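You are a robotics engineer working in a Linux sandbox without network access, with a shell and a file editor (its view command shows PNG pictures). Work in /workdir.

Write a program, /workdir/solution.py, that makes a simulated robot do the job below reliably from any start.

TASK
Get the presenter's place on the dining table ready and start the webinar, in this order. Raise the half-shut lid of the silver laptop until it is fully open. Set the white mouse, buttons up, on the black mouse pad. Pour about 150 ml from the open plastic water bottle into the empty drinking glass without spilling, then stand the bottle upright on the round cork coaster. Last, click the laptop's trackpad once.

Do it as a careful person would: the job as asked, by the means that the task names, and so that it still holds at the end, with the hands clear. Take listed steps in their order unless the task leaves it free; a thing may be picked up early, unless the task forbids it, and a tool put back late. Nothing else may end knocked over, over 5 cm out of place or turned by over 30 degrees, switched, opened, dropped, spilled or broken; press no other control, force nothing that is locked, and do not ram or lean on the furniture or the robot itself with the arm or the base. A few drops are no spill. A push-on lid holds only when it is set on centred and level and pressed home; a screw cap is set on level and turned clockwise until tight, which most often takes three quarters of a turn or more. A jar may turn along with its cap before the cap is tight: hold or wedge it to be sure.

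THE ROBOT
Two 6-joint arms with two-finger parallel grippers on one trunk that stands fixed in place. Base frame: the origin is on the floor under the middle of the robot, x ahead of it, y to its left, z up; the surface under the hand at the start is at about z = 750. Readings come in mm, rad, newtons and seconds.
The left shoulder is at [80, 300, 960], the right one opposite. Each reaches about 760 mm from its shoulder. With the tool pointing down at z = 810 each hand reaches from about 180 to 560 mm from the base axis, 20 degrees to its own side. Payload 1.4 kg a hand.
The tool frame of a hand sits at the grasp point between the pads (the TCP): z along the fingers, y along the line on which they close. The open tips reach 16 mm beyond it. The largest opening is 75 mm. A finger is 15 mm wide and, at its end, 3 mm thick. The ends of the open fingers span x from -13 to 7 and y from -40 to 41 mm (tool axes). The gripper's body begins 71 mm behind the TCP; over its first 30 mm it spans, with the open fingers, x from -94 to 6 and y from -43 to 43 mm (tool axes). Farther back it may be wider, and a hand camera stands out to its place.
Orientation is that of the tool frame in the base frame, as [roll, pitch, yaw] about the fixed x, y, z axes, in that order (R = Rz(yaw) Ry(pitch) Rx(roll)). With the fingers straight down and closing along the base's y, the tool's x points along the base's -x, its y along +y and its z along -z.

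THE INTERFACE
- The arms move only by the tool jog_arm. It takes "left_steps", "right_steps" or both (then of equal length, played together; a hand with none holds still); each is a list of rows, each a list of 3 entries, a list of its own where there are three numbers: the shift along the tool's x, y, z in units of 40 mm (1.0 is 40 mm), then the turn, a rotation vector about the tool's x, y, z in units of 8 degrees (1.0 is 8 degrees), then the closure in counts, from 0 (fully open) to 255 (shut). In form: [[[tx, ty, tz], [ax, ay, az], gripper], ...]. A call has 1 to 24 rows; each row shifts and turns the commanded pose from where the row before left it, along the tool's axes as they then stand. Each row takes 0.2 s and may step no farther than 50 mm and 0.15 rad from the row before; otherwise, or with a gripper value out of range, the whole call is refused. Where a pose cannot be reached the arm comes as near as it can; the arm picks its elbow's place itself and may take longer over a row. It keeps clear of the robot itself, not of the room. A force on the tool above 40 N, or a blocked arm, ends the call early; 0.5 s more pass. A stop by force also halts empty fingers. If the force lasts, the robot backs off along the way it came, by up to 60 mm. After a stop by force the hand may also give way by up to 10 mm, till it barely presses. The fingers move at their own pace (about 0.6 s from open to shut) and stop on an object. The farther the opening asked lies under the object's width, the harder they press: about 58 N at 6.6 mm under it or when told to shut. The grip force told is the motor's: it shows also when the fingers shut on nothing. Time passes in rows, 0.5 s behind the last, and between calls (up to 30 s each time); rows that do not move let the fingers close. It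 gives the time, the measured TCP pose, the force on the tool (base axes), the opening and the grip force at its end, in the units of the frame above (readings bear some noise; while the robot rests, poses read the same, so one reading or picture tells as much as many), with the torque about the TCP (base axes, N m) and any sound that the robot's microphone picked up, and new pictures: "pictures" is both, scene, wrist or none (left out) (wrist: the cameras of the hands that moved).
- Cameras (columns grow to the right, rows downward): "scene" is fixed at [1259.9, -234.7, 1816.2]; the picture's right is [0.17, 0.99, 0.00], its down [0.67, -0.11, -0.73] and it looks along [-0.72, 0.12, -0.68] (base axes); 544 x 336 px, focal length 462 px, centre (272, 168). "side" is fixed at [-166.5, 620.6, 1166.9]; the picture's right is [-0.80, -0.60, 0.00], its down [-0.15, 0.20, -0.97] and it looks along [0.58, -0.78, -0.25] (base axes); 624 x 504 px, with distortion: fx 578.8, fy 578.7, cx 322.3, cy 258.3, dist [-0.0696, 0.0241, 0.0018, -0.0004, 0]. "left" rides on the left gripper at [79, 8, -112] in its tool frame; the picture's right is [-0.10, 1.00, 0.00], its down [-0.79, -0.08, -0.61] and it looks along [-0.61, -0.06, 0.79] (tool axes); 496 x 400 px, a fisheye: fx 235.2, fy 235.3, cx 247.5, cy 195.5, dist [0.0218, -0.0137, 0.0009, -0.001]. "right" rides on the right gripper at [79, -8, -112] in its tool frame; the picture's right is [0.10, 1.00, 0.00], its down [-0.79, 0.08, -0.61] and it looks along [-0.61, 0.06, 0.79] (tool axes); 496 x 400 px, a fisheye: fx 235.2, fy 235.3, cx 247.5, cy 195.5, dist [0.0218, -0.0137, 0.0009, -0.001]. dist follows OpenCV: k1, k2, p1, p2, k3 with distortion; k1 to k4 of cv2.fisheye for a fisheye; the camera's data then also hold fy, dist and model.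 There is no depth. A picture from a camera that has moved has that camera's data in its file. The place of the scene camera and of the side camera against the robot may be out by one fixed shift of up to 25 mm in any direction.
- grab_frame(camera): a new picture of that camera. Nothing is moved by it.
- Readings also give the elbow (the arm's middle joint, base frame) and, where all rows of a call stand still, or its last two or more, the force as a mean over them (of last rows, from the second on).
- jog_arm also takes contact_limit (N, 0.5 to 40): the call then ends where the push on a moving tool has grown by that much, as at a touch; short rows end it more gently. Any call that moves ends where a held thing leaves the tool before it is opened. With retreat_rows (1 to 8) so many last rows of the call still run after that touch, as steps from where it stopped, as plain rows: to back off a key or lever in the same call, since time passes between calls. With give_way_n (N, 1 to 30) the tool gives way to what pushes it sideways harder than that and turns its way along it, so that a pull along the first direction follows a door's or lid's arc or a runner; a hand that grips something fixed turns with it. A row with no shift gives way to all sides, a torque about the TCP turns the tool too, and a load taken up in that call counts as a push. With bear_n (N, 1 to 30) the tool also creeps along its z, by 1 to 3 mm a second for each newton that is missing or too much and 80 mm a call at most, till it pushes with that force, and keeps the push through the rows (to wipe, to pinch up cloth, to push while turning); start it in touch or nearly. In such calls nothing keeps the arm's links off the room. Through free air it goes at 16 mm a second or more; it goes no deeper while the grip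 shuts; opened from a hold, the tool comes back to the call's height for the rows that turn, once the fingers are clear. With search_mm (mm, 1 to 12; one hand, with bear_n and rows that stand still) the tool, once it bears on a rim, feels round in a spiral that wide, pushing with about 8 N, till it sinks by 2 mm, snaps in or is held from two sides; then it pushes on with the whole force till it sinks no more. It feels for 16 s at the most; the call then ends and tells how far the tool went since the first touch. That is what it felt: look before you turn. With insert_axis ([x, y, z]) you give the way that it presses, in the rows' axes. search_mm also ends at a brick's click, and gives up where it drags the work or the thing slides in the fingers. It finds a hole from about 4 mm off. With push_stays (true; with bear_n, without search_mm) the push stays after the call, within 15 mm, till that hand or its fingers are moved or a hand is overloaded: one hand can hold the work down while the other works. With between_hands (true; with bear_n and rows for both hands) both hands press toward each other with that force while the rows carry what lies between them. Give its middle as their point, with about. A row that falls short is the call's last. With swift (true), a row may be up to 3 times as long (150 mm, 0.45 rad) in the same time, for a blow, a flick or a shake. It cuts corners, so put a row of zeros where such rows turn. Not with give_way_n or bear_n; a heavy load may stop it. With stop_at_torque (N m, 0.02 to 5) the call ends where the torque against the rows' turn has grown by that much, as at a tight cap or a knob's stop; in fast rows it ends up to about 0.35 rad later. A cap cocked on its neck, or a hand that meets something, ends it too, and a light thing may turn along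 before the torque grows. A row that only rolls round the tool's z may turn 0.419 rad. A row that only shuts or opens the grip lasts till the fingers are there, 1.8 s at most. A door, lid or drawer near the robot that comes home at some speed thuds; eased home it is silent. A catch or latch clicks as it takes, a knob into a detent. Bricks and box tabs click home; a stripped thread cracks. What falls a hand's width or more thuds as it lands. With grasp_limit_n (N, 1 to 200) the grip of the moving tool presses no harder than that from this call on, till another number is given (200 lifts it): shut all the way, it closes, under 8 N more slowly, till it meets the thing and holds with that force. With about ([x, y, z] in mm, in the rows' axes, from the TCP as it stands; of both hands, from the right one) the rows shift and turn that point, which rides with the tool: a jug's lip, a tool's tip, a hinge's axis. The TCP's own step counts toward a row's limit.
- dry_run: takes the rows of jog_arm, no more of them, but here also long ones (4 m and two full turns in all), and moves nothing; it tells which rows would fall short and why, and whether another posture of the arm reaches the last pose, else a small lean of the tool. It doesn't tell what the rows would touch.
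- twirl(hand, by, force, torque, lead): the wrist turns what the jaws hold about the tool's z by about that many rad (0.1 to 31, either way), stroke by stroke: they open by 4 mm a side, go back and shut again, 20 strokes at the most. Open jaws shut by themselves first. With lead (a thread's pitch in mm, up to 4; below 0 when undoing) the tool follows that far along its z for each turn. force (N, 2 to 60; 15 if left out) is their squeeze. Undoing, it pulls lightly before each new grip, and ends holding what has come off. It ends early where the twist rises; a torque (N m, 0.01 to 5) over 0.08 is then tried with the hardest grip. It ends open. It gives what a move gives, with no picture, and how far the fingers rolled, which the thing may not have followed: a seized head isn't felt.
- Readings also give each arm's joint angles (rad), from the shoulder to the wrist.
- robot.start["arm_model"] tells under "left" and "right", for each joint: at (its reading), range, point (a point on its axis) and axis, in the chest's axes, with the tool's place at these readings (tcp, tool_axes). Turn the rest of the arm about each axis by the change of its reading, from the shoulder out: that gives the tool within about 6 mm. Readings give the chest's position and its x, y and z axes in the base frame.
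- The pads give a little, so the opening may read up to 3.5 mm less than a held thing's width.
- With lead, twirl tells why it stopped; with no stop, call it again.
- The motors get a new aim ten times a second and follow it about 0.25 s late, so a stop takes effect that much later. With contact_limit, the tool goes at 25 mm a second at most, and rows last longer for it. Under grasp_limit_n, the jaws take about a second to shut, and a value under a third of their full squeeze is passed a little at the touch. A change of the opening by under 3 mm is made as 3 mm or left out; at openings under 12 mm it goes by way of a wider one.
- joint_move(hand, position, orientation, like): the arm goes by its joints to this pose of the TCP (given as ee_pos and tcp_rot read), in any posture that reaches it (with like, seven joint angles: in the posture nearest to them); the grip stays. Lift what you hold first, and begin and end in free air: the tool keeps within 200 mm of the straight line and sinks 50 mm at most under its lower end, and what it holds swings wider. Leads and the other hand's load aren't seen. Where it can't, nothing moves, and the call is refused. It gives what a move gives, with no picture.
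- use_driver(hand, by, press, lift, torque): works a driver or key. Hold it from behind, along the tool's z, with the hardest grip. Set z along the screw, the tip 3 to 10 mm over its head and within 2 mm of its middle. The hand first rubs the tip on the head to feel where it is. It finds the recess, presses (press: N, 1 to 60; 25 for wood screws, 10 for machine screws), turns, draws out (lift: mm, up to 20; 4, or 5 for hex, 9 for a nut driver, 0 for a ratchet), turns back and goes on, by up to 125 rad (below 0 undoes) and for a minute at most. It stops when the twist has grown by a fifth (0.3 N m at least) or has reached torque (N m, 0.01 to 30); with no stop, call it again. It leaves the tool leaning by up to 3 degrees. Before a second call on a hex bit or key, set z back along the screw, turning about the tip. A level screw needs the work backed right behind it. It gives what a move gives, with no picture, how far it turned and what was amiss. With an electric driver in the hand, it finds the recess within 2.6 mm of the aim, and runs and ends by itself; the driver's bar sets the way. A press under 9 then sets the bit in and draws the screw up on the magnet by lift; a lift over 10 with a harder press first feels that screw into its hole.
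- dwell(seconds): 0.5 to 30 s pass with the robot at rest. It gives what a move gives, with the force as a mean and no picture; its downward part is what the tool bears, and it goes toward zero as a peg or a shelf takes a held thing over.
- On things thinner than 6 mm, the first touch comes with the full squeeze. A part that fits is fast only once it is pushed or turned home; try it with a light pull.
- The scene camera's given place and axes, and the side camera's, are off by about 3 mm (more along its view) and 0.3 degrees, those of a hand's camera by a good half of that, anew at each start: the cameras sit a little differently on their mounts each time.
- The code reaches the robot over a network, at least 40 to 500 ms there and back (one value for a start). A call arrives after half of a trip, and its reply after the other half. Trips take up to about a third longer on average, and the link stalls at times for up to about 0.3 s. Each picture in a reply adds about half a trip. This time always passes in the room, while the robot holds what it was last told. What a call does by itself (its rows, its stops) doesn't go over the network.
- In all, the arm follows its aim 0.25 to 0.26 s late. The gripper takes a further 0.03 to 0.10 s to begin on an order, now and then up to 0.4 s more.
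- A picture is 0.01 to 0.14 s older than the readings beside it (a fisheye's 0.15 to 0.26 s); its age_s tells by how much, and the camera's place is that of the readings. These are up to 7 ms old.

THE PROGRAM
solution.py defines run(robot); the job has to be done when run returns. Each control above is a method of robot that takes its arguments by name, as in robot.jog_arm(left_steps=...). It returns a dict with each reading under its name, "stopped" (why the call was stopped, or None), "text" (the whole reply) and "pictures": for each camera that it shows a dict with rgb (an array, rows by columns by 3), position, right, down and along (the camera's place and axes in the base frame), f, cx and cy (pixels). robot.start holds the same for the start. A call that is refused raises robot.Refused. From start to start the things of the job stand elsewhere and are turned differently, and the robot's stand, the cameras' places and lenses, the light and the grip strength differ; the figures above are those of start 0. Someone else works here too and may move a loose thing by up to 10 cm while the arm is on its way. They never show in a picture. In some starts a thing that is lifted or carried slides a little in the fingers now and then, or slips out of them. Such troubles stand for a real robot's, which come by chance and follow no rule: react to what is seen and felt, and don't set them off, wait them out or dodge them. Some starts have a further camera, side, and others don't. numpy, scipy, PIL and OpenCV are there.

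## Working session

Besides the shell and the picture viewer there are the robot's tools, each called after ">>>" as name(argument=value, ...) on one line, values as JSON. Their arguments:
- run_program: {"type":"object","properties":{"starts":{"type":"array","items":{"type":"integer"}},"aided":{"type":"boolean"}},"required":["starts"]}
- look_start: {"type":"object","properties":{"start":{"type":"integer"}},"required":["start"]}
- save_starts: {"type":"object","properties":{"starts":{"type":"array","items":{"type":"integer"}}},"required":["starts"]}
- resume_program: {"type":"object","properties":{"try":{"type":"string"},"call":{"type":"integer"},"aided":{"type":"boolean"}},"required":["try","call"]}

Start 0 reads:
time_s: 0.0
left_ee_pos: [397.7, 302.3, 885.7]
left_tcp_rot: [3.135, 0.007, 3.14]
left_contact_force: [-0.9, 0.3, 0.7]
left_wrist_torque: [0.01, 0.02, -0.01]
left_finger_gap: 75.1
left_grasp_force: 0.1
left_joint angles: [-0.003, 0.463, 0.0, 1.63, 1.042, 1.578, -0.003]
left_elbow: [198.1, 300.2, 1195.9]
right_ee_pos: [398.9, -299.3, 884.2]
right_tcp_rot: [-3.136, 0.009, -3.133]
right_contact_force: [-0.6, -0.1, -0.4]
right_wrist_torque: [0.01, -0.02, 0.02]
right_finger_gap: 75.1
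right_grasp_force: 0.1
right_joint angles: [0.005, 0.468, 0.0, 1.627, 1.038, 1.576, -0.003]
right_elbow: [199.1, -299.0, 1196.0]
chest position: [-0.0, -0.3, 959.9]
chest axes: [[1.0, 0.0, 0.0], [0.0, 1.0, 0.0], [0.0, 0.0, 1.0]]
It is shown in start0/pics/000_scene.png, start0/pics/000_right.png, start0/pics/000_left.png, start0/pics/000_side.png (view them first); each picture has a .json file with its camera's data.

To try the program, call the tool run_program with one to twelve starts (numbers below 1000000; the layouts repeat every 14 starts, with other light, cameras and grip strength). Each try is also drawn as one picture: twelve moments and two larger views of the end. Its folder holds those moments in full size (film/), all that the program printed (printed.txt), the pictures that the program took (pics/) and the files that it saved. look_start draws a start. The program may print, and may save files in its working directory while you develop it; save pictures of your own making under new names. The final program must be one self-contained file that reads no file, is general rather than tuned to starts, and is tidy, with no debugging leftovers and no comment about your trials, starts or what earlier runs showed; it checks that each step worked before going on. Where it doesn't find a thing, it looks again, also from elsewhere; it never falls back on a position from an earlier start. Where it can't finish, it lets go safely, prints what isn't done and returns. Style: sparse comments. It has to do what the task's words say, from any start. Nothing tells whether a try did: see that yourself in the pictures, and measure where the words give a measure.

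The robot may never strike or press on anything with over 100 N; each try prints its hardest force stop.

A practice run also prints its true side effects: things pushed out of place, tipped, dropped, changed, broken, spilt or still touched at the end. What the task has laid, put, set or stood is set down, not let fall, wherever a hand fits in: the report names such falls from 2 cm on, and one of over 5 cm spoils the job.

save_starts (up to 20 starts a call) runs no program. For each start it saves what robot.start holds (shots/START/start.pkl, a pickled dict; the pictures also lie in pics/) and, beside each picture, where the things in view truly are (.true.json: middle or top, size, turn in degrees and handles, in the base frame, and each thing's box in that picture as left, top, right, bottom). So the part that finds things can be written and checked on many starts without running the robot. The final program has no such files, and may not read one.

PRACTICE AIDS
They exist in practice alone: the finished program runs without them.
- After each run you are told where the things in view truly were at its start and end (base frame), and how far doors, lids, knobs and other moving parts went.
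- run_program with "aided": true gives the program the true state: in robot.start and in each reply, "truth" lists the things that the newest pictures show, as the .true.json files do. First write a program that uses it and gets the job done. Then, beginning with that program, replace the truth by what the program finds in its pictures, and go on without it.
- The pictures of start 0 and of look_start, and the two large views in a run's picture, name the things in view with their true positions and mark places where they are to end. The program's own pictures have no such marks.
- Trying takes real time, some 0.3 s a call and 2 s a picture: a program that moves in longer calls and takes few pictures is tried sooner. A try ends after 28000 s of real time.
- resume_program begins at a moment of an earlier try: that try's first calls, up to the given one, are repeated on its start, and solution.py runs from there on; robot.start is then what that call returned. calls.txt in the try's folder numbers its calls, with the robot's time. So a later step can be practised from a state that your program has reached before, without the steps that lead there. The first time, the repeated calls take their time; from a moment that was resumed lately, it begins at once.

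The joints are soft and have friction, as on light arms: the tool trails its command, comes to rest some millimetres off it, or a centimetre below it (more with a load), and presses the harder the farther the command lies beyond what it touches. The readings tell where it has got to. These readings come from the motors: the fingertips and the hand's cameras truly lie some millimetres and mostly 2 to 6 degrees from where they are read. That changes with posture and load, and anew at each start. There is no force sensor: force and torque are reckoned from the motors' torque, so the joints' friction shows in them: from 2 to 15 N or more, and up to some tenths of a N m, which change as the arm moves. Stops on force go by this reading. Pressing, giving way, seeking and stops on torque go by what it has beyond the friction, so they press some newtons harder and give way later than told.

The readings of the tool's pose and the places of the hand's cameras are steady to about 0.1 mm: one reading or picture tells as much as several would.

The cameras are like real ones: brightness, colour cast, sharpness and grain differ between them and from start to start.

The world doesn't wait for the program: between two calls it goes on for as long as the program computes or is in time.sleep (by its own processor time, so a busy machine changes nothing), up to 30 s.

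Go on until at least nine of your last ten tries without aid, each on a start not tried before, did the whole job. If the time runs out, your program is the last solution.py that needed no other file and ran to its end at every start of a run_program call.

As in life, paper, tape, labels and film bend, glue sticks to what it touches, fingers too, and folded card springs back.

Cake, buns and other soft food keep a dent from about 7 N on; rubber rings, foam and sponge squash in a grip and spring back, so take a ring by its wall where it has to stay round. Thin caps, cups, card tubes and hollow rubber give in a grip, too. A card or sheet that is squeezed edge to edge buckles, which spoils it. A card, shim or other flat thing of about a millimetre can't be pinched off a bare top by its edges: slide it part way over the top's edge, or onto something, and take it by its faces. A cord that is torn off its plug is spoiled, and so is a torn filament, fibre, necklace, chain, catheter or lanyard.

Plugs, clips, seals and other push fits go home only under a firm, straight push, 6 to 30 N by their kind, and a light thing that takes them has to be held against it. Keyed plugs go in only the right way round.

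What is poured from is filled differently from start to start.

```bash
cd /workdir; ls -laR . | head -50; nproc; free -g; python3 -c "import cv2, numpy, scipy; print(cv2.__version__, numpy.__version__, scipy.__version__)"; python3 --version; pip list 2>/dev/null
```

```text
.:
total 16
drwxr-xr-x  4 agent agent 4096 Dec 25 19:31 .
drwxr-xr-x 22 root  root  4096 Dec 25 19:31 ..
drwxr-xr-x  2 agent agent 4096 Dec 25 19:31 pics
drwxr-xr-x  3 agent agent 4096 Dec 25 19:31 start0

./pics:
total 8
drwxr-xr-x 2 agent agent 4096 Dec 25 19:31 .
drwxr-xr-x 4 agent agent 4096 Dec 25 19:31 ..

./start0:
total 12
drwxr-xr-x 3 agent agent 4096 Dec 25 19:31 .
drwxr-xr-x 4 agent agent 4096 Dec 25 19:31 ..
drwxr-xr-x 2 agent agent 4096 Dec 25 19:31 pics

./start0/pics:
total 1360
drwxr-xr-x 2 agent agent   4096 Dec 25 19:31 .
drwxr-xr-x 3 agent agent   4096 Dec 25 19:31 ..
-rw-r--r-- 1 agent agent    271 Jan  1  1970 000_left.json
-rw-r--r-- 1 agent agent 290709 Jan  1  1970 000_left.png
-rw-r--r-- 1 agent agent    272 Jan  1  1970 000_right.json
-rw-r--r-- 1 agent agent 290207 Jan  1  1970 000_right.png
-rw-r--r-- 1 agent agent    196 Jan  1  1970 000_scene.json
-rw-r--r-- 1 agent agent 298694 Jan  1  1970 000_scene.png
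-rw-r--r-- 1 agent agent    277 Jan  1  1970 000_side.json
-rw-r--r-- 1 agent agent 484044 Jan  1  1970 000_side.png
2
               total        used        free      shared  buff/cache   available
Mem:               3           0           3           0           0           3
Swap:              0           0           0
4.12.0 2.3.5 1.16.1
Python 3.13.15
```

View /workdir/start0/pics/000_scene.png

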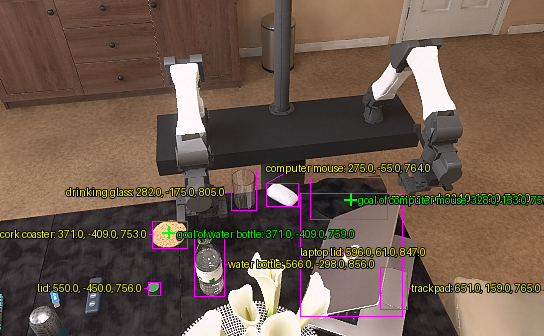

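View /workdir/start0/pics/000_right.png

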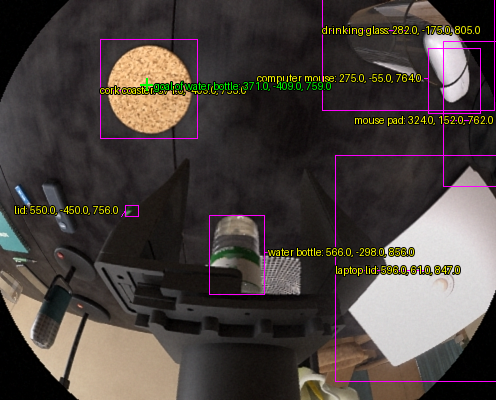

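View /workdir/start0/pics/000_left.png

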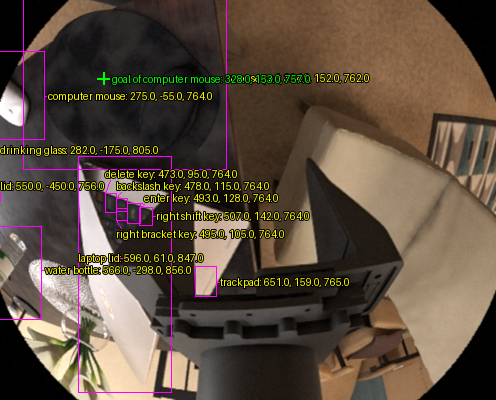

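View /workdir/start0/pics/000_side.png

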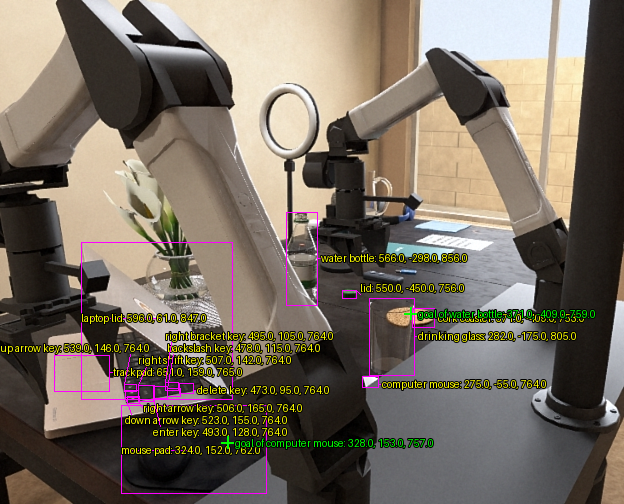

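>>> save_starts(starts=[0,1,2,3,4,5,6,7,8,9,10,11,12,13,14,15,16,17,18,19])

```text
shots/0: start.pkl, pics/000_scene.true.json, pics/000_right.true.json, pics/000_left.true.json, pics/000_side.true.json
shots/1: start.pkl, pics/000_scene.true.json, pics/000_right.true.json, pics/000_left.true.json, pics/000_side.true.json
shots/2: start.pkl, pics/000_scene.true.json, pics/000_right.true.json, pics/000_left.true.json, pics/000_side.true.json
shots/3: start.pkl, pics/000_scene.true.json, pics/000_right.true.json, pics/000_left.true.json, pics/000_side.true.json
shots/4: start.pkl, pics/000_scene.true.json, pics/000_right.true.json, pics/000_left.true.json, pics/000_side.true.json
shots/5: start.pkl, pics/000_scene.true.json, pics/000_right.true.json, pics/000_left.true.json, pics/000_side.true.json
shots/6: start.pkl, pics/000_scene.true.json, pics/000_right.true.json, pics/000_left.true.json, pics/000_side.true.json
shots/7: start.pkl, pics/000_scene.true.json, pics/000_right.true.json, pics/000_left.true.json, pics/000_side.true.json
shots/8: start.pkl, pics/000_scene.true.json, pics/000_right.true.json, pics/000_left.true.json, pics/000_side.true.json
shots/9: start.pkl, pics/000_scene.true.json, pics/000_right.true.json, pics/000_left.true.json, pics/000_side.true.json
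shots/10: start.pkl, pics/000_scene.true.json, pics/000_right.true.json, pics/000_left.true.json, pics/000_side.true.json
shots/11: start.pkl, pics/000_scene.true.json, pics/000_right.true.json, pics/000_left.true.json, pics/000_side.true.json
shots/12: start.pkl, pics/000_scene.true.json, pics/000_right.true.json, pics/000_left.true.json, pics/000_side.true.json
shots/13: start.pkl, pics/000_scene.true.json, pics/000_right.true.json, pics/000_left.true.json, pics/000_side.true.json
shots/14: start.pkl, pics/000_scene.true.json, pics/000_right.true.json, pics/000_left.true.json, pics/000_side.true.json
shots/15: start.pkl, pics/000_scene.true.json, pics/000_right.true.json, pics/000_left.true.json, pics/000_side.true.json
shots/16: start.pkl, pics/000_scene.true.json, pics/000_right.true.json, pics/000_left.true.json, pics/000_side.true.json
shots/17: start.pkl, pics/000_scene.true.json, pics/000_right.true.json, pics/000_left.true.json, pics/000_side.true.json
shots/18: start.pkl, pics/000_scene.true.json, pics/000_right.true.json, pics/000_left.true.json, pics/000_side.true.json
shots/19: start.pkl, pics/000_scene.true.json, pics/000_right.true.json, pics/000_left.true.json, pics/000_side.true.json
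```

```bash
cd /workdir; for f in start0/pics/*.json; do echo $f; cat $f; echo; done
```

```text
start0/pics/000_left.json
{"position": [318.5, 310.3, 997.5], "right": [0.0983, 0.9951, 0.0086], "down": [0.782, -0.0825, 0.6177], "along": [0.6155, -0.0541, -0.7863], "f": 235.2, "cx": 247.5, "cy": 195.5, "fy": 235.3, "dist": [0.0218, -0.0137, 0.0009, -0.001], "model": "fisheye", "age_s": 0.173}
start0/pics/000_right.json
{"position": [319.4, -308.7, 995.8], "right": [-0.1066, 0.9943, -0.006], "down": [0.7807, 0.0874, 0.6189], "along": [0.6158, 0.0614, -0.7855], "f": 235.2, "cx": 247.5, "cy": 195.5, "fy": 235.3, "dist": [0.0218, -0.0137, 0.0009, -0.001], "model": "fisheye", "age_s": 0.228}
start0/pics/000_scene.json
{"position": [1259.9, -234.7, 1816.2], "right": [0.167, 0.9859, 0.0], "down": [0.6711, -0.1137, -0.7326], "along": [-0.7223, 0.1224, -0.6806], "f": 461.6, "cx": 272.0, "cy": 168.0, "age_s": 0.048}
start0/pics/000_side.json
{"position": [-166.5, 620.6, 1166.9], "right": [-0.8006, -0.5991, 0.0], "down": [-0.1499, 0.2003, -0.9682], "along": [0.5801, -0.7752, -0.2502], "f": 578.8, "cx": 322.3, "cy": 258.3, "fy": 578.7, "dist": [-0.0696, 0.0241, 0.0018, -0.0004, 0], "model": "radial", "age_s": 0.048}
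```

```bash
cd /workdir; ls -R shots/0; cat shots/0/pics/000_scene.true.json; echo; python3 -c "
import pickle
d=pickle.load(open('shots/0/start.pkl','rb'))
for k,v in d.items():
    if k=='pictures':
        for c,p in v.items(): print(c,{a:(b.shape if a=='rgb' else b) for a,b in p.items()})
    else: print(k,':',v)
"
```

```text
shots/0:
pics
start.pkl

shots/0/pics:
000_left.json
000_left.png
000_left.true.json
000_right.json
000_right.png
000_right.true.json
000_scene.json
000_scene.png
000_scene.true.json
000_side.json
000_side.png
000_side.true.json
{"time_s": 0.0, "things": [{"name": "laptop lid", "centre": [596.0, 61.0, 847.0], "handles": [[640.0, 139.0, 935.0]], "moves": "turns", "axis": [0.87, -0.49, 0.0], "pivot": [560.0, -4.0, 763.0], "now": 44.8, "shut_open": [0.0, 105.0], "box": [300, 193, 402, 316]}, {"name": "computer mouse", "centre": [275.0, -55.0, 764.0], "size": [58.0, 102.0, 27.0], "yaw": -47.0, "tilt": 0, "foot_top_z": [750.0, 777.0], "box": [266, 183, 298, 206]}, {"name": "mouse pad", "centre": [324.0, 152.0, 762.0], "size": [209.0, 247.0, 24.0], "yaw": 0.0, "tilt": 0, "foot_top_z": [750.0, 774.0], "box": [310, 177, 387, 219]}, {"name": "water bottle", "centre": [566.0, -298.0, 856.0], "size": [64.0, 64.0, 213.0], "yaw": -83.0, "tilt": 0, "foot_top_z": [750.0, 963.0], "box": [194, 231, 224, 296]}, {"name": "drinking glass", "centre": [282.0, -175.0, 805.0], "size": [72.0, 70.0, 110.0], "yaw": 102.0, "tilt": 0, "foot_top_z": [750.0, 860.0], "box": [231, 169, 256, 210]}, {"name": "cork coaster", "centre": [371.0, -409.0, 753.0], "size": [100.0, 100.0, 6.0], "yaw": -109.0, "tilt": 0, "foot_top_z": [750.0, 756.0], "box": [152, 221, 187, 248]}, {"name": "trackpad", "centre": [651.0, 159.0, 765.0], "handles": [[651.0, 159.0, 766.0]], "moves": "slides",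 "axis": [0.0, 0.0, -1.0], "now": -0.0, "shut_open": [0.0, 1.0], "box": [380, 267, 407, 309]}, {"name": "right arrow key", "centre": [506.0, 165.0, 764.0], "handles": [[506.0, 165.0, 766.0]], "moves": "slides", "axis": [0.0, 0.0, -1.0], "now": -0.0, "shut_open": [0.0, 2.0]}, {"name": "down arrow key", "centre": [523.0, 155.0, 764.0], "handles": [[523.0, 155.0, 766.0]], "moves": "slides", "axis": [0.0, 0.0, -1.0], "now": -0.0, "shut_open": [0.0, 2.0]}, {"name": "right shift key", "centre": [507.0, 142.0, 764.0], "handles": [[507.0, 142.0, 766.0]], "moves": "slides", "axis": [0.0, 0.0, -1.0], "now": -0.0, "shut_open": [0.0, 2.0]}, {"name": "enter key", "centre": [493.0, 128.0, 764.0], "handles": [[493.0, 128.0, 766.0]], "moves": "slides", "axis": [0.0, 0.0, -1.0], "now": -0.0, "shut_open": [0.0, 2.0]}, {"name": "backslash key", "centre": [478.0, 115.0, 764.0], "handles": [[478.0, 115.0, 766.0]], "moves": "slides", "axis": [0.0, 0.0, -1.0], "now": -0.0, "shut_open": [0.0, 2.0]}, {"name": "up arrow key", "centre": [539.0, 146.0, 764.0], "handles": [[539.0, 146.0, 766.0]], "moves": "slides", "axis": [0.0, 0.0, -1.0], "now": -0.0, "shut_open": [0.0, 2.0]}, {"name": "lid", "centre": [550.0, -450.0, 756.0], "size": [32.0, 32.0, 13.0], "yaw": 0.0, "tilt": 0, "foot_top_z": [750.0, 763.0], "box": [148, 282, 160, 295]}, {"name": "right bracket key", "centre": [495.0, 105.0, 764.0], "handles": [[495.0, 105.0, 766.0]], "moves": "slides", "axis": [0.0, 0.0, -1.0], "now": -0.0, "shut_open": [0.0, 2.0]}, {"name": "delete key", "centre": [473.0, 95.0, 764.0], "handles": [[473.0, 95.0, 766.0]], "moves": "slides", "axis": [0.0, 0.0, -1.0], "now": -0.0, "shut_open": [0.0, 2.0]}]}
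stopped : None
text : time_s: 0.0
left_ee_pos: [397.7, 302.3, 885.7]
left_tcp_rot: [3.135, 0.007, 3.14]
left_contact_force: [-0.9, 0.3, 0.7]
left_wrist_torque: [0.01, 0.02, -0.01]
left_finger_gap: 75.1
left_grasp_force: 0.1
left_joint angles: [-0.003, 0.463, 0.0, 1.63, 1.042, 1.578, -0.003]
left_elbow: [198.1, 300.2, 1195.9]
right_ee_pos: [398.9, -299.3, 884.2]
right_tcp_rot: [-3.136, 0.009, -3.133]
right_contact_force: [-0.6, -0.1, -0.4]
right_wrist_torque: [0.01, -0.02, 0.02]
right_finger_gap: 75.1
right_grasp_force: 0.1
right_joint angles: [0.005, 0.468, 0.0, 1.627, 1.038, 1.576, -0.003]
right_elbow: [199.1, -299.0, 1196.0]
chest position: [-0.0, -0.3, 959.9]
chest axes: [[1.0, 0.0, 0.0], [0.0, 1.0, 0.0], [0.0, 0.0, 1.0]]
time_s : 0.0
left_ee_pos : [397.7, 302.3, 885.7]
left_tcp_rot : [3.135, 0.007, 3.14]
left_contact_force : [-0.9, 0.3, 0.7]
left_wrist_torque : [0.01, 0.02, -0.01]
left_finger_gap : 75.1
left_grasp_force : 0.1
left_joint angles : [-0.003, 0.463, 0.0, 1.63, 1.042, 1.578, -0.003]
left_elbow : [198.1, 300.2, 1195.9]
right_ee_pos : [398.9, -299.3, 884.2]
right_tcp_rot : [-3.136, 0.009, -3.133]
right_contact_force : [-0.6, -0.1, -0.4]
right_wrist_torque : [0.01, -0.02, 0.02]
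right_finger_gap : 75.1
right_grasp_force : 0.1
right_joint angles : [0.005, 0.468, 0.0, 1.627, 1.038, 1.576, -0.003]
right_elbow : [199.1, -299.0, 1196.0]
chest position : [-0.0, -0.3, 959.9]
chest axes : [[1.0, 0.0, 0.0], [0.0, 1.0, 0.0], [0.0, 0.0, 1.0]]
scene {'position': array([1259.9, -234.7, 1816.2]), 'right': array([0.167 , 0.9859, 0.    ]), 'down': array([ 0.6711, -0.1137, -0.7326]), 'along': array([-0.7223,  0.1224, -0.6806]), 'f': 461.6, 'cx': 272.0, 'cy': 168.0, 'age_s': 0.048, 'rgb': (336, 544, 3)}
right {'position': array([ 319.4, -308.7,  995.8]), 'right': array([-0.1066,  0.9943, -0.006 ]), 'down': array([0.7807, 0.0874, 0.6189]), 'along': array([ 0.6158,  0.0614, -0.7855]), 'f': 235.2, 'cx': 247.5, 'cy': 195.5, 'fy': 235.3, 'dist': array([ 0.0218, -0.0137,  0.0009, -0.001 ]), 'model': 'fisheye', 'age_s': 0.228, 'rgb': (400, 496, 3)}
left {'position': array([318.5, 310.3, 997.5]), 'right': array([0.0983, 0.9951, 0.0086]), 'down': array([ 0.782 , -0.0825,  0.6177]), 'along': array([ 0.6155, -0.0541, -0.7863]), 'f': 235.2, 'cx': 247.5, 'cy': 195.5, 'fy': 235.3, 'dist': array([ 0.0218, -0.0137,  0.0009, -0.001 ]), 'model': 'fisheye', 'age_s': 0.173, 'rgb': (400, 496, 3)}
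side {'position': array([-166.5,  620.6, 1166.9]), 'right': array([-0.8006, -0.5991,  0.    ]), 'down': array([-0.1499,  0.2003, -0.9682]), 'along': array([ 0.5801, -0.7752, -0.2502]), 'f': 578.8, 'cx': 322.3, 'cy': 258.3, 'fy': 578.7, 'dist': array([-0.0696,  0.0241,  0.0018, -0.0004,  0.    ]), 'model': 'radial', 'age_s': 0.048, 'rgb': (504, 624, 3)}
arm_model : {'left': {'at': [-0.00279, 0.46269, 0.0, 1.62979, 1.04214, 1.57848, -0.00384], 'range': [[-2.58309, 3.01942], [-1.53589, 2.05949], [0.0, 0.0], [0.03491, 3.05433], [-1.53589, 1.53589], [0.03491, 3.10669], [-2.05949, 2.05949]], 'point': [[60.0, 300.0, -40.9], [80.0, 300.0, 0.0], [80.0, 300.0, 0.0], [197.9, 300.3, 236.2], [440.2, 301.0, 166.2], [480.2, 301.1, 92.4], [440.9, 301.3, 56.9]], 'axis': [[0.0, 0.0, -1.0], [-0.0027, 1.0, 0.0], [0.0, 0.0, 0.0], [-0.0027, 1.0, 0.0], [-0.0027, 1.0, 0.0], [1.0, 0.0027, 0.007], [-0.007, -0.0077, 0.9999]], 'slides': [False, False, False, False, False, False, False], 'tcp': [397.9, 302.4, -74.4], 'tool_axes': [[-1.0, 0.0011, -0.007], [0.0011, 1.0, 0.0077], [0.007, 0.0077, -0.9999]]}, 'right': {'at': [0.00471, 0.46792, 0.0, 1.62734, 1.03812, 1.57586, -0.00419], 'range': [[-2.58309, 3.01942], [-1.53589, 2.05949], [0.0, 0.0], [0.03491, 3.05433], [-1.53589, 1.53589], [0.03491, 3.10669], [-2.05949, 2.05949]], 'point': [[60.0, -300.0, -40.9], [80.0, -299.9, 0.0], [80.0, -299.9, 0.0], [199.1, -299.3, 235.6], [441.2, -298.2, 164.9], [481.3, -298.0, 91.2], [442.1, -298.4, 55.6]], 'axis': [[0.0, 0.0, 1.0], [-0.0047, 1.0, 0.0], [0.0, 0.0, 0.0], [-0.0047, 1.0, 0.0], [-0.0047, 1.0, 0.0], [-1.0, -0.0047, -0.0082], [0.0082, -0.005, -1.0]], 'slides': [False, False, False, False, False, False, False], 'tcp': [399.1, -299.4, -75.8], 'tool_axes': [[-0.9999, -0.0088, -0.0082], [-0.0088, 0.9999, -0.0051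], [0.0082, -0.005, -1.0]]}}
```

```bash
cd /workdir; cat shots/0/pics/000_left.true.json | head -c 5000; echo;  cat shots/0/pics/000_side.true.json | head -c 3000
```

```text
{"time_s": 0.0, "things": [{"name": "laptop lid", "centre": [596.0, 61.0, 847.0], "handles": [[640.0, 139.0, 935.0]], "moves": "turns", "axis": [0.87, -0.49, 0.0], "pivot": [560.0, -4.0, 763.0], "now": 44.8, "shut_open": [0.0, 105.0], "box": [78, 156, 171, 392]}, {"name": "computer mouse", "centre": [275.0, -55.0, 764.0], "size": [58.0, 102.0, 27.0], "yaw": -47.0, "tilt": 0, "foot_top_z": [750.0, 777.0], "box": [-16, 51, 44, 139]}, {"name": "mouse pad", "centre": [324.0, 152.0, 762.0], "size": [209.0, 247.0, 24.0], "yaw": 0.0, "tilt": 0, "foot_top_z": [750.0, 774.0], "box": [23, -16, 226, 169]}, {"name": "water bottle", "centre": [566.0, -298.0, 856.0], "size": [64.0, 64.0, 213.0], "yaw": -83.0, "tilt": 0, "foot_top_z": [750.0, 963.0], "box": [-19, 226, 41, 319]}, {"name": "drinking glass", "centre": [282.0, -175.0, 805.0], "size": [72.0, 70.0, 110.0], "yaw": 102.0, "tilt": 0, "foot_top_z": [750.0, 860.0], "box": [-17, 106, -2, 144]}, {"name": "cork coaster", "centre": [371.0, -409.0, 753.0], "size": [100.0, 100.0, 6.0], "yaw": -109.0, "tilt": 0, "foot_top_z": [750.0, 756.0]}, {"name": "trackpad", "centre": [651.0, 159.0, 765.0], "handles": [[651.0, 159.0, 766.0]], "moves": "slides", "axis": [0.0, 0.0, -1.0], "now": -0.0, "shut_open": [0.0, 1.0], "box": [195, 266, 216, 296]}, {"name": "right arrow key", "centre": [506.0, 165.0, 764.0], "handles": [[506.0, 165.0, 766.0]], "moves": "slides", "axis": [0.0, 0.0, -1.0], "now": -0.0, "shut_open": [0.0, 2.0]}, {"name": "down arrow key", "centre": [523.0, 155.0, 764.0], "handles": [[523.0, 155.0, 766.0]], "moves": "slides", "axis": [0.0, 0.0, -1.0], "now":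 -0.0, "shut_open": [0.0, 2.0]}, {"name": "right shift key", "centre": [507.0, 142.0, 764.0], "handles": [[507.0, 142.0, 766.0]], "moves": "slides", "axis": [0.0, 0.0, -1.0], "now": -0.0, "shut_open": [0.0, 2.0], "box": [139, 207, 152, 225]}, {"name": "enter key", "centre": [493.0, 128.0, 764.0], "handles": [[493.0, 128.0, 766.0]], "moves": "slides", "axis": [0.0, 0.0, -1.0], "now": -0.0, "shut_open": [0.0, 2.0], "box": [127, 203, 140, 223]}, {"name": "backslash key", "centre": [478.0, 115.0, 764.0], "handles": [[478.0, 115.0, 766.0]], "moves": "slides", "axis": [0.0, 0.0, -1.0], "now": -0.0, "shut_open": [0.0, 2.0], "box": [116, 198, 127, 211]}, {"name": "up arrow key", "centre": [539.0, 146.0, 764.0], "handles": [[539.0, 146.0, 766.0]], "moves": "slides", "axis": [0.0, 0.0, -1.0], "now": -0.0, "shut_open": [0.0, 2.0]}, {"name": "lid", "centre": [550.0, -450.0, 756.0], "size": [32.0, 32.0, 13.0], "yaw": 0.0, "tilt": 0, "foot_top_z": [750.0, 763.0], "box": [-11, 231, -2, 244]}, {"name": "right bracket key", "centre": [495.0, 105.0, 764.0], "handles": [[495.0, 105.0, 766.0]], "moves": "slides", "axis": [0.0, 0.0, -1.0], "now": -0.0, "shut_open": [0.0, 2.0], "box": [116, 208, 127, 220]}, {"name": "delete key", "centre": [473.0, 95.0, 764.0], "handles": [[473.0, 95.0, 766.0]], "moves": "slides", "axis": [0.0, 0.0, -1.0], "now": -0.0, "shut_open": [0.0, 2.0], "box": [105, 193, 116, 212]}]}
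{"time_s": 0.0, "things": [{"name": "laptop lid", "centre": [596.0, 61.0, 847.0], "handles": [[640.0, 139.0, 935.0]], "moves": "turns", "axis": [0.87, -0.49, 0.0], "pivot": [560.0, -4.0, 763.0], "now": 44.8, "shut_open": [0.0, 105.0], "box": [81, 242, 232, 399]}, {"name": "computer mouse", "centre": [275.0, -55.0, 764.0], "size": [58.0, 102.0, 27.0], "yaw": -47.0, "tilt": 0, "foot_top_z": [750.0, 777.0], "box": [362, 376, 378, 387]}, {"name": "mouse pad", "centre": [324.0, 152.0, 762.0], "size": [209.0, 247.0, 24.0], "yaw": 0.0, "tilt": 0, "foot_top_z": [750.0, 774.0], "box": [121, 405, 266, 493]}, {"name": "water bottle", "centre": [566.0, -298.0, 856.0], "size": [64.0, 64.0, 213.0], "yaw": -83.0, "tilt": 0, "foot_top_z": [750.0, 963.0], "box": [286, 212, 317, 305]}, {"name": "drinking glass", "centre": [282.0, -175.0, 805.0], "size": [72.0, 70.0, 110.0], "yaw": 102.0, "tilt": 0, "foot_top_z": [750.0, 860.0], "box": [369, 298, 414, 375]}, {"name": "cork coaster", "centre": [371.0, -409.0, 753.0], "size": [100.0, 100.0, 6.0], "yaw": -109.0, "tilt": 0, "foot_top_z": [750.0, 756.0], "box": [412, 308, 434, 327]}, {"name": "trackpad", "centre": [651.0, 159.0, 765.0], "handles": [[651.0, 159.0, 766.0]], "moves": "slides", "axis": [0.0, 0.0, -1.0], "now": -0.0, "shut_open": [0.0, 1.0], "box": [54, 355, 109, 391]}, {"name": "right arrow key", "centre": [506.0, 165.0, 764.0], "handles": [[506.0, 165.0, 766.0]], "moves": "slides", "axis": [0.0, 0.0, -1.0], "now": -0.0, "shut_open": [0.0, 2.0], "box": [127, 396, 139, 403]}, {"name": "down arrow key", "centre": [523.0, 155.0, 764.0], "handles": [[523.0, 155.0, 766.0]], "moves": "slides", "axis": [0.0, 0.0, -1.0], "now": -0.0, "shut_open": [0.0, 2.0], "box": [125, 390, 138, 397]}, {"name": "right shift key", "centre": [507.0, 142.0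, 764.0], "handles": [[507.0, 142.0, 766.0]], "moves": "slides", "axis": [0.0, 0.0, -1.0], "now": -0.0, "shut_open": [0.0, 2.0], "box": [138, 385, 154, 401]}, {"name": "enter key", "centre": [493.0, 128.0, 764.0], "handles": [[493.0, 128.0, 766.0]], "moves": "slides", "axis": [0.0, 0.0, -1.0], "now": -0.0, "shut_open": [0.0, 2.0], "box": [153, 386, 167, 398]}, {"name": "backslash key", "centre": [478.0, 115.0, 764.0], "handles": [[478.0, 115.0, 766.0]], "moves": "slides", "axis": [0.0, 0.0, -1.0], "now": -0.0, "shut_open": [0.0, 2.0], "box": [167, 388, 180, 396]}, {"name": "up arrow key", "centre": [539.0, 146.0, 764.0], "handles": [[539.0, 146.0, 766.0]], "moves": "slides", "axis": [0.0, 0.0, -1.0], "now": -0.0, "shut_open": [0.0, 2.0], "box": [124, 384, 136, 391]}, {"name": "lid", "centre": [550.0, -450.0, 756.0], "size": [32.0, 32.0, 13.0], "yaw": 0.0, "tilt": 0, "foot_top_z": [750.0, 763.0], "box": [342, 290, 356, 298]}, {"name": "right bracket key", "centre": [495.0, 105.0, 764.0], "handles": [[495.0, 105.0, 766.0]], "moves": "slides", "axis": [0.0, 0.0, -1.0], "now": -0.0, "shut_open": [0.0, 2.0], "box": [165, 382, 178, 390]}, {"name": "delete key", "centre": [473.0, 95.0, 76
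```

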